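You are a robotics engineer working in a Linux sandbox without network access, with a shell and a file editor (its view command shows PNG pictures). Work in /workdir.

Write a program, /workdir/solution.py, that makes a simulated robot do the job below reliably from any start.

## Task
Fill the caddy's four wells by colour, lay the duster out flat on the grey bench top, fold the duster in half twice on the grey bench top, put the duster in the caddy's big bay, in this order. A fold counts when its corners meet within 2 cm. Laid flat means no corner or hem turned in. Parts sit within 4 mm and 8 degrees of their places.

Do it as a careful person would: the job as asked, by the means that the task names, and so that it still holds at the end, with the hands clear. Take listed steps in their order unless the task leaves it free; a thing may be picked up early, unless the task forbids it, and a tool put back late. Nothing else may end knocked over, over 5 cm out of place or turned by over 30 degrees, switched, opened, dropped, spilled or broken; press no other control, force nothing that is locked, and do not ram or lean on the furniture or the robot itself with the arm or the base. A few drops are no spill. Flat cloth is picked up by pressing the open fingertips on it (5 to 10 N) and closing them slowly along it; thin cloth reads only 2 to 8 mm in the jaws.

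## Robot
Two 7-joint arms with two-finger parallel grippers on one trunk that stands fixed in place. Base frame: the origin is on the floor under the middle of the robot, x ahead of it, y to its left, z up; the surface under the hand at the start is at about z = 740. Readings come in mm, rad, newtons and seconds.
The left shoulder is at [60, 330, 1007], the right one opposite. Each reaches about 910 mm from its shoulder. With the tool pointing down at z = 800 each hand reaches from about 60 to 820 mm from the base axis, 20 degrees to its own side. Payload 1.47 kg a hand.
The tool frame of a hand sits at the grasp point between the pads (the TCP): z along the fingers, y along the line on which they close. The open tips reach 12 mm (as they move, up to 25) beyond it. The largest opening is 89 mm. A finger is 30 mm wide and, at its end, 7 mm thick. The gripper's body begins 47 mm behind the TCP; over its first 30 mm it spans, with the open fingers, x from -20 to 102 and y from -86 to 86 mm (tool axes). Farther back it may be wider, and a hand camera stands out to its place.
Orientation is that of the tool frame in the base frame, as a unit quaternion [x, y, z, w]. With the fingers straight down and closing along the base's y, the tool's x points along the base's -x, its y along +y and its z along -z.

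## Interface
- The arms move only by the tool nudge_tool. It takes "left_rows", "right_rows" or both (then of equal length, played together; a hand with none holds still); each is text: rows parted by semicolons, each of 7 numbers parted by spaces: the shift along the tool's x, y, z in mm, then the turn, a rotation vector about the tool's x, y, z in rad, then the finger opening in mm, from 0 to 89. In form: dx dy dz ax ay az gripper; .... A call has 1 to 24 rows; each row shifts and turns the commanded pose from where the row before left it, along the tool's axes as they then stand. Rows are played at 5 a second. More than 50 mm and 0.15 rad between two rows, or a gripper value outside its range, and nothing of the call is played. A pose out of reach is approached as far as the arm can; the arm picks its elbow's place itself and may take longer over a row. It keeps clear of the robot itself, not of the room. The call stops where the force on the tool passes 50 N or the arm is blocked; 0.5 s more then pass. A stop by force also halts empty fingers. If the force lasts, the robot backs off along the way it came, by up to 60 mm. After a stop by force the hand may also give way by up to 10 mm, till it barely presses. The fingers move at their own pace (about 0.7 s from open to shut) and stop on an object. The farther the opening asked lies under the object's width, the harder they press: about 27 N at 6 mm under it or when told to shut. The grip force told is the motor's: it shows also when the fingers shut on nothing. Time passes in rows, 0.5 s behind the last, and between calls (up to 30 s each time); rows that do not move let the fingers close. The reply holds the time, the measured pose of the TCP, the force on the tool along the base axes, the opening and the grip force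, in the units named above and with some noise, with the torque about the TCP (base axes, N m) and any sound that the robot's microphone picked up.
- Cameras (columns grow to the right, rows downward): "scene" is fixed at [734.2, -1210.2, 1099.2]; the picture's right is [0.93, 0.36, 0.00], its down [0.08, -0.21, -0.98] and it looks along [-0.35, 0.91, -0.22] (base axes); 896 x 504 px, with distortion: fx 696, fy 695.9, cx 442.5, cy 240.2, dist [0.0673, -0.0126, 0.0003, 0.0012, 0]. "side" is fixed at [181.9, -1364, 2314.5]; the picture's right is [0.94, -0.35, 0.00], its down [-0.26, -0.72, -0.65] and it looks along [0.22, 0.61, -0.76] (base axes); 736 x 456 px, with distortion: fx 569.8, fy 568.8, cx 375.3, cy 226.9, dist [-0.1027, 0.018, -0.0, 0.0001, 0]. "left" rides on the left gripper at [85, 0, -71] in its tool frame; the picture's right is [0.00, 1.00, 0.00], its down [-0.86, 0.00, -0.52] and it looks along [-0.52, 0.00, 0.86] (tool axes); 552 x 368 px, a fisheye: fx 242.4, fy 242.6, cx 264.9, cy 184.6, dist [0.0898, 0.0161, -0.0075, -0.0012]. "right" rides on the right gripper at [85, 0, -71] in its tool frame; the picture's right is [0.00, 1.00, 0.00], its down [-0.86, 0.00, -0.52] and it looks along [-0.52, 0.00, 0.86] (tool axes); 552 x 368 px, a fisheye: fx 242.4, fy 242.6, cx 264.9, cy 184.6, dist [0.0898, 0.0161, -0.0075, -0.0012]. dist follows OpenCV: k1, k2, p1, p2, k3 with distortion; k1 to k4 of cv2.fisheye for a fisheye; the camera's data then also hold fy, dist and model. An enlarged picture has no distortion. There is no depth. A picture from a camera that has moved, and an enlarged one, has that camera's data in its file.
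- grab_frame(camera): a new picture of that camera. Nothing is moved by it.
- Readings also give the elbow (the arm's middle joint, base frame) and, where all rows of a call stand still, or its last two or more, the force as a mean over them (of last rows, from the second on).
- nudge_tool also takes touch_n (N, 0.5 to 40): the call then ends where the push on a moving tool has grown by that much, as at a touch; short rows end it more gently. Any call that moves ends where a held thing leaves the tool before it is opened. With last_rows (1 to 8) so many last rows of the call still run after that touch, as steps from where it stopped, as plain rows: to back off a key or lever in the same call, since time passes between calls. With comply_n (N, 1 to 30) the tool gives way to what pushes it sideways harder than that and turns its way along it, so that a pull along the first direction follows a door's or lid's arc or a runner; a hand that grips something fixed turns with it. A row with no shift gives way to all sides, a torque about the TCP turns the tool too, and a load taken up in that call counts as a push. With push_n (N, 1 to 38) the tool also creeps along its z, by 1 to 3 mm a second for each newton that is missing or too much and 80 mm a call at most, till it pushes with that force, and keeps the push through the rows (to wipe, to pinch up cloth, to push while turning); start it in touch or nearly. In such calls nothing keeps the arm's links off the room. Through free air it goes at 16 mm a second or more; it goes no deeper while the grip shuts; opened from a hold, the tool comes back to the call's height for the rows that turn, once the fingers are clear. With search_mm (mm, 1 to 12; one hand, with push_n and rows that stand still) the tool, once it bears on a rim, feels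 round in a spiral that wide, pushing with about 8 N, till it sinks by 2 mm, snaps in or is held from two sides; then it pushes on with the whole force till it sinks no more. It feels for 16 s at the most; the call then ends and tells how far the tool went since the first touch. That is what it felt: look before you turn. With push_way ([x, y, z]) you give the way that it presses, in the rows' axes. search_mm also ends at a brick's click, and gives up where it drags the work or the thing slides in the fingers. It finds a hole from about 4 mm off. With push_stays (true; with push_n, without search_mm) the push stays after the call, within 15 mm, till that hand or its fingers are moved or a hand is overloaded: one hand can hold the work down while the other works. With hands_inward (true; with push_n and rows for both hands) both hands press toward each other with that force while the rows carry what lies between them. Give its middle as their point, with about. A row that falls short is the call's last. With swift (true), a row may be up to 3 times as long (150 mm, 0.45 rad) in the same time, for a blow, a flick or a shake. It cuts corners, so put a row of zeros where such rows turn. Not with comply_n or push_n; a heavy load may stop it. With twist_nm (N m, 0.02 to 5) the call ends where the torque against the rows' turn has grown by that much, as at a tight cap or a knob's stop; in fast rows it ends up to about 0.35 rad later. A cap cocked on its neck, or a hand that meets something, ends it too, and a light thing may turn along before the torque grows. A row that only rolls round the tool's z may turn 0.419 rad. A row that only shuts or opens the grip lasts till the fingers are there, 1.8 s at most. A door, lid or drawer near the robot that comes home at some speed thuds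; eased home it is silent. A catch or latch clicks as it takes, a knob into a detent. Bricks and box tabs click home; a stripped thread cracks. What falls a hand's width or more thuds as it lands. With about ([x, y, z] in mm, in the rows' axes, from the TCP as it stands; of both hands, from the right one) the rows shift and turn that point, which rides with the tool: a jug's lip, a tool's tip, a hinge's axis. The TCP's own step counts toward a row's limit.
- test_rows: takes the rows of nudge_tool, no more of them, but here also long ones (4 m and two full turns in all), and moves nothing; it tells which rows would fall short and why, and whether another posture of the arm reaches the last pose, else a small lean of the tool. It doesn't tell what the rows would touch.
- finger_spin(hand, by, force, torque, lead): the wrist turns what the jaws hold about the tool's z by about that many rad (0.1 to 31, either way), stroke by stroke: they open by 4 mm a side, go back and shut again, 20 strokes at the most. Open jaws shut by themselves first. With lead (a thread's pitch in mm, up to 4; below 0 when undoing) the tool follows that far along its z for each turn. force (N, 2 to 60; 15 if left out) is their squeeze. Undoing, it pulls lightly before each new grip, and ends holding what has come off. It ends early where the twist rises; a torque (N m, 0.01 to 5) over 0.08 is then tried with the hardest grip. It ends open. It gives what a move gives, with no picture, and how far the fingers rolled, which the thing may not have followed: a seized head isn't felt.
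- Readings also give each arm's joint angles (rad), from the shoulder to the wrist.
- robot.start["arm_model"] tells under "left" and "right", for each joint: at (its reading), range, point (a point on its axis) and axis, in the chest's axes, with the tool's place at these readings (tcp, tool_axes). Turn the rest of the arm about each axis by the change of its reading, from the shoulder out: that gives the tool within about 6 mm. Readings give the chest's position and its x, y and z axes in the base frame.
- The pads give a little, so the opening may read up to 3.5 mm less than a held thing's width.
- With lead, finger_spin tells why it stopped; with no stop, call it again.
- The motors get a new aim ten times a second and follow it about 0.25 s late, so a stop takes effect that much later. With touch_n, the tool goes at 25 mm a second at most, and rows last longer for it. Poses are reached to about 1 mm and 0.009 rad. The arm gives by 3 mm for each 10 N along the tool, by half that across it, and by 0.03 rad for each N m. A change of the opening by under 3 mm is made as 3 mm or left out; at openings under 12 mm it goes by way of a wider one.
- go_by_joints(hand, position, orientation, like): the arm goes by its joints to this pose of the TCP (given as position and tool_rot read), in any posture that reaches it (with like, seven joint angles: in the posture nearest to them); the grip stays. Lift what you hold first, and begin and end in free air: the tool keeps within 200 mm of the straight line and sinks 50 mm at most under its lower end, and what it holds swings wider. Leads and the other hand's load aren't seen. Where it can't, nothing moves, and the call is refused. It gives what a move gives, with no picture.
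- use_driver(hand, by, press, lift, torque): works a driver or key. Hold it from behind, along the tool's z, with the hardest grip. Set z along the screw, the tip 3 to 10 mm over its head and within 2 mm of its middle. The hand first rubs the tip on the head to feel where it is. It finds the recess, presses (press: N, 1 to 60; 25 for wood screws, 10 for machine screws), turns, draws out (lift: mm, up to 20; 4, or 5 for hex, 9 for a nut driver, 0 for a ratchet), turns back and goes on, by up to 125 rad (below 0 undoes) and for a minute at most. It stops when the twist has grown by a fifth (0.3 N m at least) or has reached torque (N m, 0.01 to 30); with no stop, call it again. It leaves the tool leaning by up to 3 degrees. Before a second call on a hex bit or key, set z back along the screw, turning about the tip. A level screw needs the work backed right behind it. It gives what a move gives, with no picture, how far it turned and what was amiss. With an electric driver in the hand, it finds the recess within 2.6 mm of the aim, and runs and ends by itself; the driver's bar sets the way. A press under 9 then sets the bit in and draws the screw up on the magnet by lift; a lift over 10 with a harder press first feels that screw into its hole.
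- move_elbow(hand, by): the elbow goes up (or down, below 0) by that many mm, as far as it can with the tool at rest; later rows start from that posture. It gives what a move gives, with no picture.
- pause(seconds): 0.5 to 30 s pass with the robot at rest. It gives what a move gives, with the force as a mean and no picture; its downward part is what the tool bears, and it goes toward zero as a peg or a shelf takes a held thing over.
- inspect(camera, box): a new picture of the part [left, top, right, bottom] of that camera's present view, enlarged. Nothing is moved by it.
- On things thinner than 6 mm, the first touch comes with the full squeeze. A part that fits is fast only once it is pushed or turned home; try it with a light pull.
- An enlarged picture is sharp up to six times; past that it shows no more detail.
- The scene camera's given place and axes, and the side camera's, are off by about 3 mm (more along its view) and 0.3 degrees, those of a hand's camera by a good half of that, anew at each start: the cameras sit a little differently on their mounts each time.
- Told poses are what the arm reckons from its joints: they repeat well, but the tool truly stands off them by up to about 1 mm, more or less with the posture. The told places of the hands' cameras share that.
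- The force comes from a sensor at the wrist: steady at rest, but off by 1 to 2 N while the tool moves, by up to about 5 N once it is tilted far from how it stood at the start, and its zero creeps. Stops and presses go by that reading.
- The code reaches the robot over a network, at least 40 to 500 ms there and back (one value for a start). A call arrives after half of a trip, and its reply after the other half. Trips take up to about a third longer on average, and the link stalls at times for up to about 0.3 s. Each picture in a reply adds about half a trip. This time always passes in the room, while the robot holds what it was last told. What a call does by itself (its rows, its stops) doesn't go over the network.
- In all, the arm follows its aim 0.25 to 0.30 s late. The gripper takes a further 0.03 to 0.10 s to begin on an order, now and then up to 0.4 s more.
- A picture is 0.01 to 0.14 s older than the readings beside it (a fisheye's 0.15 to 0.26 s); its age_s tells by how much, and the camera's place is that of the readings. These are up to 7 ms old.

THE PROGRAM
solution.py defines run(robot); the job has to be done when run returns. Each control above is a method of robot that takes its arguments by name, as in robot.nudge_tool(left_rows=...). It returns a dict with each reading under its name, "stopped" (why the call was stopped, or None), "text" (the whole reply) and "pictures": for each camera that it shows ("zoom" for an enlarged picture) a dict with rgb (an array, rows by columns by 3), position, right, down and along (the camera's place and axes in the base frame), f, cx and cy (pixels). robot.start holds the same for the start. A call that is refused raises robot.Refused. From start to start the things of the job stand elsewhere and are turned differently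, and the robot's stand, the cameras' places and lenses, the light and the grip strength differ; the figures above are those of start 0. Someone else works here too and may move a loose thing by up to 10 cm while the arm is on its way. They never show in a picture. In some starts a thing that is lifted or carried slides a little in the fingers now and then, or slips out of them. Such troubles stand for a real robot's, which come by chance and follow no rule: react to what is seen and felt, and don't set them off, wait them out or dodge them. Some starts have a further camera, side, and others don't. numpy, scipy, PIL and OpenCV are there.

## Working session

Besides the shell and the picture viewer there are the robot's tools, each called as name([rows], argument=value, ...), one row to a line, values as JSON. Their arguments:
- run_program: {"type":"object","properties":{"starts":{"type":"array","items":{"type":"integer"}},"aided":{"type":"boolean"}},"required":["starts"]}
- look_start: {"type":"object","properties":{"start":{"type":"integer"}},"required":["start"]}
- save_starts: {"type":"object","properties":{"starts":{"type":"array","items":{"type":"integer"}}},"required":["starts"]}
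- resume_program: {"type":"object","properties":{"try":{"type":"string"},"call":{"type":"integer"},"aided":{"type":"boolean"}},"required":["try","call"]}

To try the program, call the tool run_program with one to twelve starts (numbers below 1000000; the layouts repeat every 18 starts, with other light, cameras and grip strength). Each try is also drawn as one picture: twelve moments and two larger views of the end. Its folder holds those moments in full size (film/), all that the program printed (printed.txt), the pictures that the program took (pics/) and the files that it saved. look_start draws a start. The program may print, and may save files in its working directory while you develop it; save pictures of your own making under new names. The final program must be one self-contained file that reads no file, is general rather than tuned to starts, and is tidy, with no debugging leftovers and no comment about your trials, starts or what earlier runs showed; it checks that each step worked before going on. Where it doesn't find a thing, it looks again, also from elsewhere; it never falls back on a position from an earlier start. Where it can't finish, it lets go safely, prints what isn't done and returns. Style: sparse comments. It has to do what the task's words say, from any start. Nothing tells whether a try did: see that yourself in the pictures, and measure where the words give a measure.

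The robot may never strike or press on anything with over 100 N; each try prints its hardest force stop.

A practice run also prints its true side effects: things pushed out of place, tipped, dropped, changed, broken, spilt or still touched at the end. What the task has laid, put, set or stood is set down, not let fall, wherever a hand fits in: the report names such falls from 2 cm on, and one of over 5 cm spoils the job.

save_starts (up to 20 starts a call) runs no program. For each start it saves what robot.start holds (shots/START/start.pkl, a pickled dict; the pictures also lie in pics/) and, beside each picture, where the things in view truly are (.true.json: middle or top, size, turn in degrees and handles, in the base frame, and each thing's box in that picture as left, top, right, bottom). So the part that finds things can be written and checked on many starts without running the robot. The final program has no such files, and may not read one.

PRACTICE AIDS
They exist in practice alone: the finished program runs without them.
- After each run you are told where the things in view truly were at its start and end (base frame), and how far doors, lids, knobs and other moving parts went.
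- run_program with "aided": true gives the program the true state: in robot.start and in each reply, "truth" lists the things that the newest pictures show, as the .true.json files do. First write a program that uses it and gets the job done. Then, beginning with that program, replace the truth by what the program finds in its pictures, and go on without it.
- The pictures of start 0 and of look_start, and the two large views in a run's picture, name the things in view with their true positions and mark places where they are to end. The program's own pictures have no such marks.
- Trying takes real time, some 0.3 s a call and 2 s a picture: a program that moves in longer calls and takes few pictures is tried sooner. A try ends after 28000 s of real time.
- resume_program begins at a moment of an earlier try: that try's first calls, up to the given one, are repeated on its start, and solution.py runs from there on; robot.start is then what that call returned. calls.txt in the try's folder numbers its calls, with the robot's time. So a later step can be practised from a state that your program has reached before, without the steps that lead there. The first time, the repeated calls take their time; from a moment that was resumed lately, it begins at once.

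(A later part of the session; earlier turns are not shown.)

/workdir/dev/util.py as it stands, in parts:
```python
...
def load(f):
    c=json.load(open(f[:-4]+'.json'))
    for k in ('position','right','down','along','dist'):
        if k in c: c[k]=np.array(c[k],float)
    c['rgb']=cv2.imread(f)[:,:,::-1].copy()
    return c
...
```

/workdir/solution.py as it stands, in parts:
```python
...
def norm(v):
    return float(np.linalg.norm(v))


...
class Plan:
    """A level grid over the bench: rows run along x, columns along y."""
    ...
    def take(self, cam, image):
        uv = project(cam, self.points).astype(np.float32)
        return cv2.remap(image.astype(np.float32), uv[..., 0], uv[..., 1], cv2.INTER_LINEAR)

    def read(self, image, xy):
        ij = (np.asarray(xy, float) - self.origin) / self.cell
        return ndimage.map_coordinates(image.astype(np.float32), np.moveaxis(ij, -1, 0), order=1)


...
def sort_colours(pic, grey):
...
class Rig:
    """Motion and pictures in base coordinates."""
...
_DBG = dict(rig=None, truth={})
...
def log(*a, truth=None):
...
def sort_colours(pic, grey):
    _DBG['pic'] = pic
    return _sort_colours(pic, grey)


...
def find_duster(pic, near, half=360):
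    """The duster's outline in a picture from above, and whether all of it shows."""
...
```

View /workdir/v/a.png

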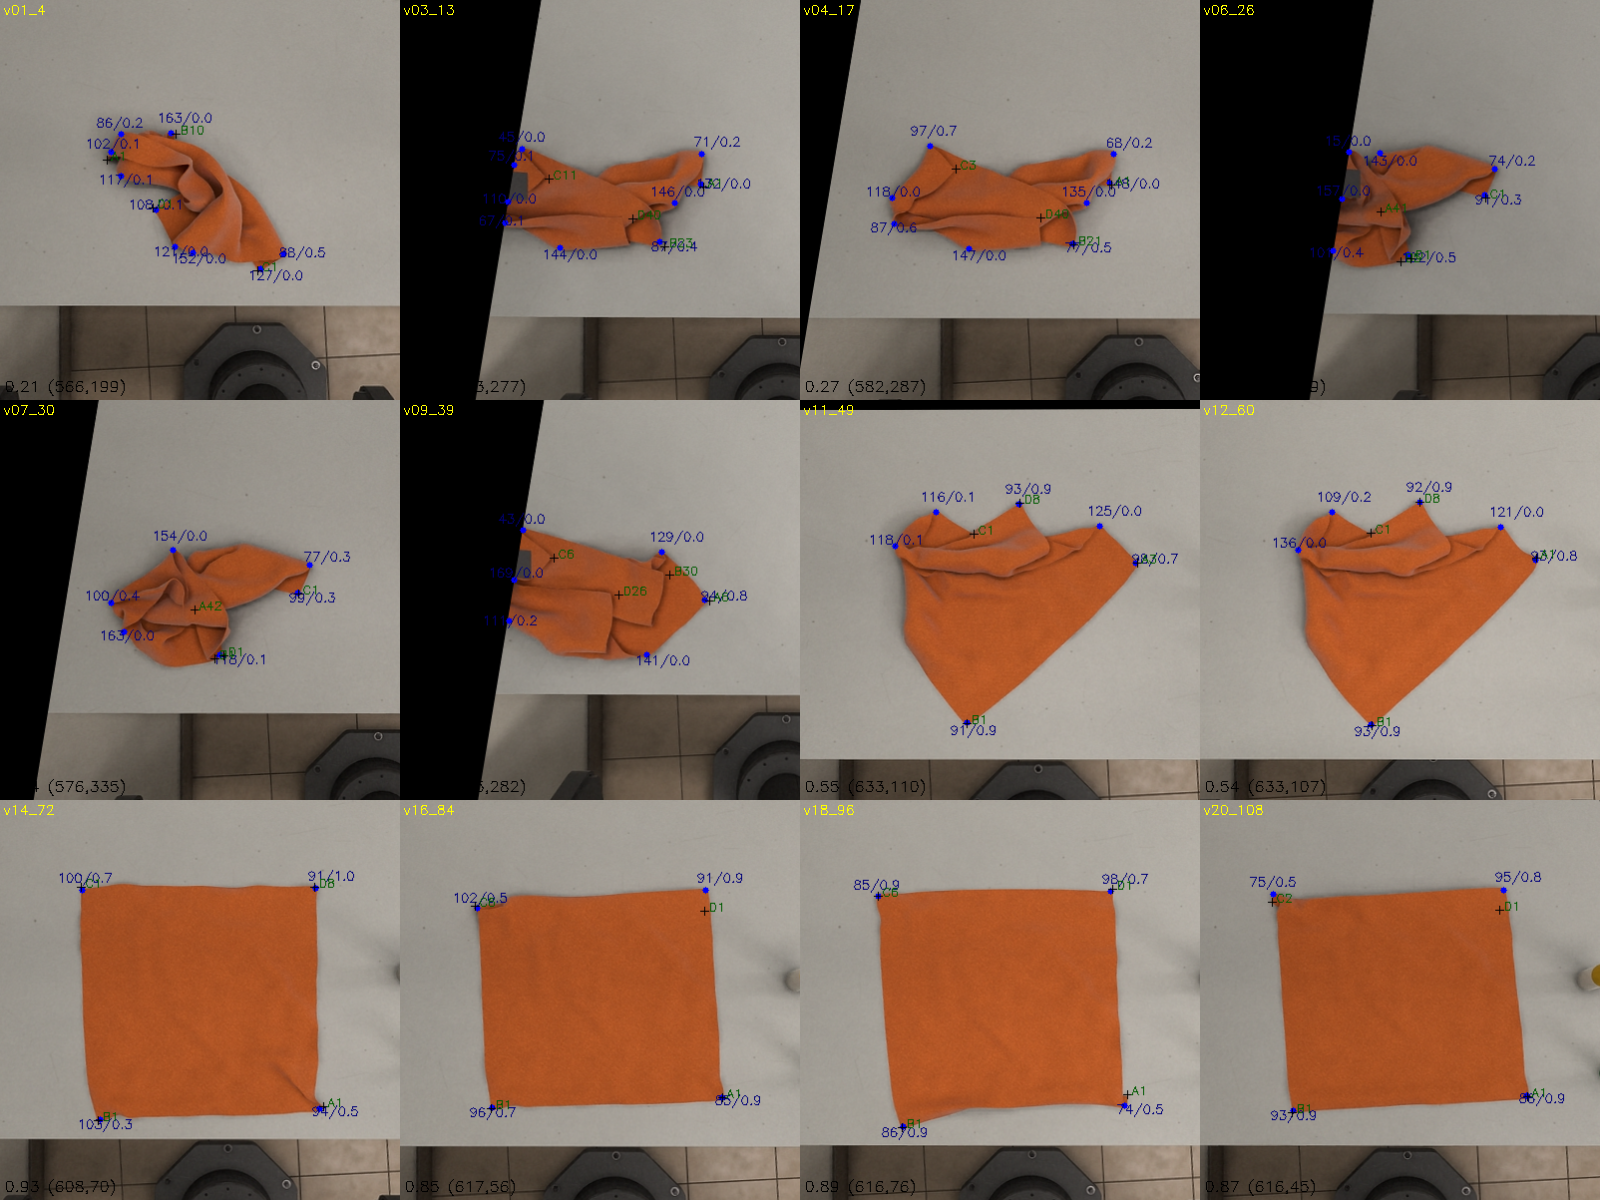

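```bash
cd /workdir/dev; cat t6.py util.py; head -c 600 ../runs/013_start11/pics.txt; echo; ls ../runs/013_start11/pics | head; ls ../runs/008_start9 | head -40; head -30 ../runs/013_start11/calls.txt | cut -c1-150
```

```text
import sys; sys.path.insert(0,'/workdir'); sys.path.insert(0,'/workdir/dev')
import os; os.makedirs('/tmp/t6',exist_ok=True); os.chdir('/tmp/t6'); open('log.txt','w')
import solution as S, util, pickle, numpy as np, time, json
class R: pass
for s in (9,13,11):
    r=R(); r.start=pickle.load(open('/workdir/shots/%d/start.pkl'%s,'rb'))
    rig=S.Rig(r); S._DBG['rig']=rig; S._DBG['n']=0; S._DBG['truth']=util.truth(s)
    d=S.Duster(rig,S.fake_bench(rig))
    for l in open('/workdir/runs/008_start%d/pics.txt'%s):
        j=json.loads(l)
        if j['cam']=='scene': continue
        pic=S.sort_colours(util.load('/workdir/runs/008_start%d/'%s+j['file']),rig.grey[j['cam']])
        t=time.time()
        o,whole=S.find_duster(pic,d.place); d.outline=o
        S._DBG['n']=j['n']
        d.is_flat(); h=d.best_hem(); k,tip=d.best_tip(None)
        S.log('->',h and [(k.hand,k.xy,k.yaw,k.lean) for k in h[0]],(k.hand,k.xy,k.yaw,k.lean,tip.xy,[r[0] for r in tip.runs]),time.time()-t)
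    S.log(d.crease(np.array([1.,0])))
import json,glob,os,sys,pickle
import numpy as np,cv2
np.set_printoptions(precision=1,suppress=True,linewidth=170)
def load(f):
    c=json.load(open(f[:-4]+'.json'))
    for k in ('position','right','down','along','dist'):
        if k in c: c[k]=np.array(c[k],float)
    c['rgb']=cv2.imread(f)[:,:,::-1].copy()
    return c
def truth(s):
    th={}
    for f in glob.glob(f'/workdir/shots/{s}/pics/*.true.json'):
        for t in json.load(open(f))['things']: th[t['name']]=t
    return th
{"n": 4, "file": "pics/005_zoom.png", "cam": "left", "truth": [{"name": "screen spray", "centre": [487.0, -485.0, 800.0], "size": [34.0, 34.0, 120.0], "yaw": -165.0, "tilt": 0, "foot_top_z": [740.0, 860.0]}, {"name": "swab tube", "centre": [643.0, -188.0, 789.0], "size": [27.0, 27.0, 98.0], "yaw": 140.0, "tilt": 0, "foot_top_z": [740.0, 838.0]}, {"name": "dust brush", "centre": [526.0, -213.0, 790.0], "size": [20.0, 20.0, 100.0], "yaw": -86.0, "tilt": 0, "foot_top_z": [740.0, 840.0]}, {"name": "polish jar", "centre": [479.0, -413.0, 768.0], "size": [45.0, 45.0, 57.0], "yaw": 139.0, "tilt": 0, 
000_left.json
000_left.png
000_right.json
000_right.png
000_scene.json
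000_scene.png
000_side.json
000_side.png
005_zoom.json
005_zoom.png
calls.txt
film
film.png
log.txt
pics
pics.txt
printed.txt
solution.py
v01_4.png
v02_14.png
v03_21_hang.png
v04_26.png
v05_33_hang.png
v06_39.png
v07_46_hang.png
v08_51.png
v09_58_hang.png
v10_63.png
1 3.5 s go_by_joints
2 7.8 s go_by_joints
3 10.0 s nudge_tool
4 10.3 s inspect
5 15.1 s nudge_tool
6 17.3 s nudge_tool
7 25.1 s nudge_tool
8 30.7 s nudge_tool
9 32.1 s nudge_tool
10 32.4 s inspect
11 38.0 s nudge_tool
12 41.4 s nudge_tool
13 41.8 s inspect
14 43.4 s nudge_tool
15 45.8 s nudge_tool
16 50.1 s nudge_tool
17 50.5 s inspect
18 53.8 s nudge_tool
19 56.0 s nudge_tool
20 68.6 s nudge_tool
21 74.2 s nudge_tool
22 75.8 s nudge_tool
23 76.1 s inspect
24 81.7 s nudge_tool
25 85.2 s nudge_tool
26 85.5 s inspect
27 87.1 s nudge_tool
28 88.8 s nudge_tool
29 92.4 s nudge_tool
30 92.7 s inspect
```

```bash
cd /workdir/dev; cat > t8.py <<'E'
import sys; sys.path.insert(0,'/workdir'); sys.path.insert(0,'/workdir/dev')
import os; os.makedirs('/tmp/t6',exist_ok=True); os.chdir('/tmp/t6'); open('log.txt','w')
import solution as S, util, pickle, numpy as np, time, json, cv2
from scipy import ndimage
class R: pass
ims=[]
for run,s in [('008',0),('008',3),('008',12),('008',13),('008',11)]:
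    r=R(); r.start=pickle.load(open('/workdir/shots/%d/start.pkl'%s,'rb'))
    rig=S.Rig(r); S._DBG['rig']=rig; S._DBG['n']=0
    k=0
    for l in open('/workdir/runs/%s_start%d/pics.txt'%(run,s)):
        j=json.loads(l)
        if j['cam']!='left': continue
        k+=1
        if k<3 or k>6: continue
        pic=S.sort_colours(util.load('/workdir/runs/%s_start%d/'%(run,s)+j['file']),rig.grey[j['cam']])
        t=[t for t in j['truth'] if t['name']=='duster'][0]
        o,whole=S.find_duster(pic,np.array(t['centre'][:2]))
        plan=S.Plan(o.middle,230,1.0,1.0)
        rgb=np.dstack([plan.take(pic,pic['rgb'][...,c]) for c in range(3)])
        mask=o.plan.read(o.mask,plan.xy)>0.5
        red=np.log(rgb[...,0]+8)
        inside=ndimage.binary_erosion(mask,iterations=3)
        w=ndimage.gaussian_filter(inside.astype(float),1.6)
        sm=ndimage.gaussian_filter(red*inside,1.6)/(w+1e-6)
        g=np.hypot(*np.gradient(sm))*ndimage.binary_erosion(mask,iterations=4)
        n=np.roll(o.rim,-3,0)-np.roll(o.rim,3,0); n=np.stack([n[:,1],-n[:,0]],1); n/=np.linalg.norm(n,axis=1)[:,None]
        near=np.mean([plan.read(rgb[...,0],o.rim+d*n) for d in (4,5,6,7)],0)
        far=np.mean([plan.read(rgb[...,0],o.rim+d*n) for d in (22,26,30)],0)
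        halo=ndimage.uniform_filter1d(1-near/far,7,mode='wrap')
        im=rgb[...,::-1].astype(np.uint8).copy()
        im[g>0.012]=(255,255,0)
        px=lambda xy:(int(xy[1]-plan.origin[1]),int(xy[0]-plan.origin[0]))
        for p,q,h in zip(o.rim[::2],n[::2],halo[::2]):
            cv2.line(im,px(p+8*q),px(p+(8+max(h,0)*200)*q),(0,160,0) if h<0.03 else (0,0,0) if h<0.06 else (255,0,255),1)
        im=im[::-1,::-1].copy()
        for i,c in enumerate(t['own_corners']):
            u=tuple(460-np.array(px(c)))
            cv2.drawMarker(im,u,(0,0,0),cv2.MARKER_CROSS,8); cv2.putText(im,'ABCD'[i]+'%d'%(c[2]-740),u,0,0.45,(255,0,0),1)
        ims.append(cv2.resize(im,(400,400),interpolation=cv2.INTER_AREA))
while len(ims)%4: ims.append(ims[0]*0)
cv2.imwrite('/workdir/v/a.png',np.vstack([np.hstack(ims[i:i+4]) for i in range(0,len(ims),4)]))
E
python3 t8.py
```

```text
(no output)
```

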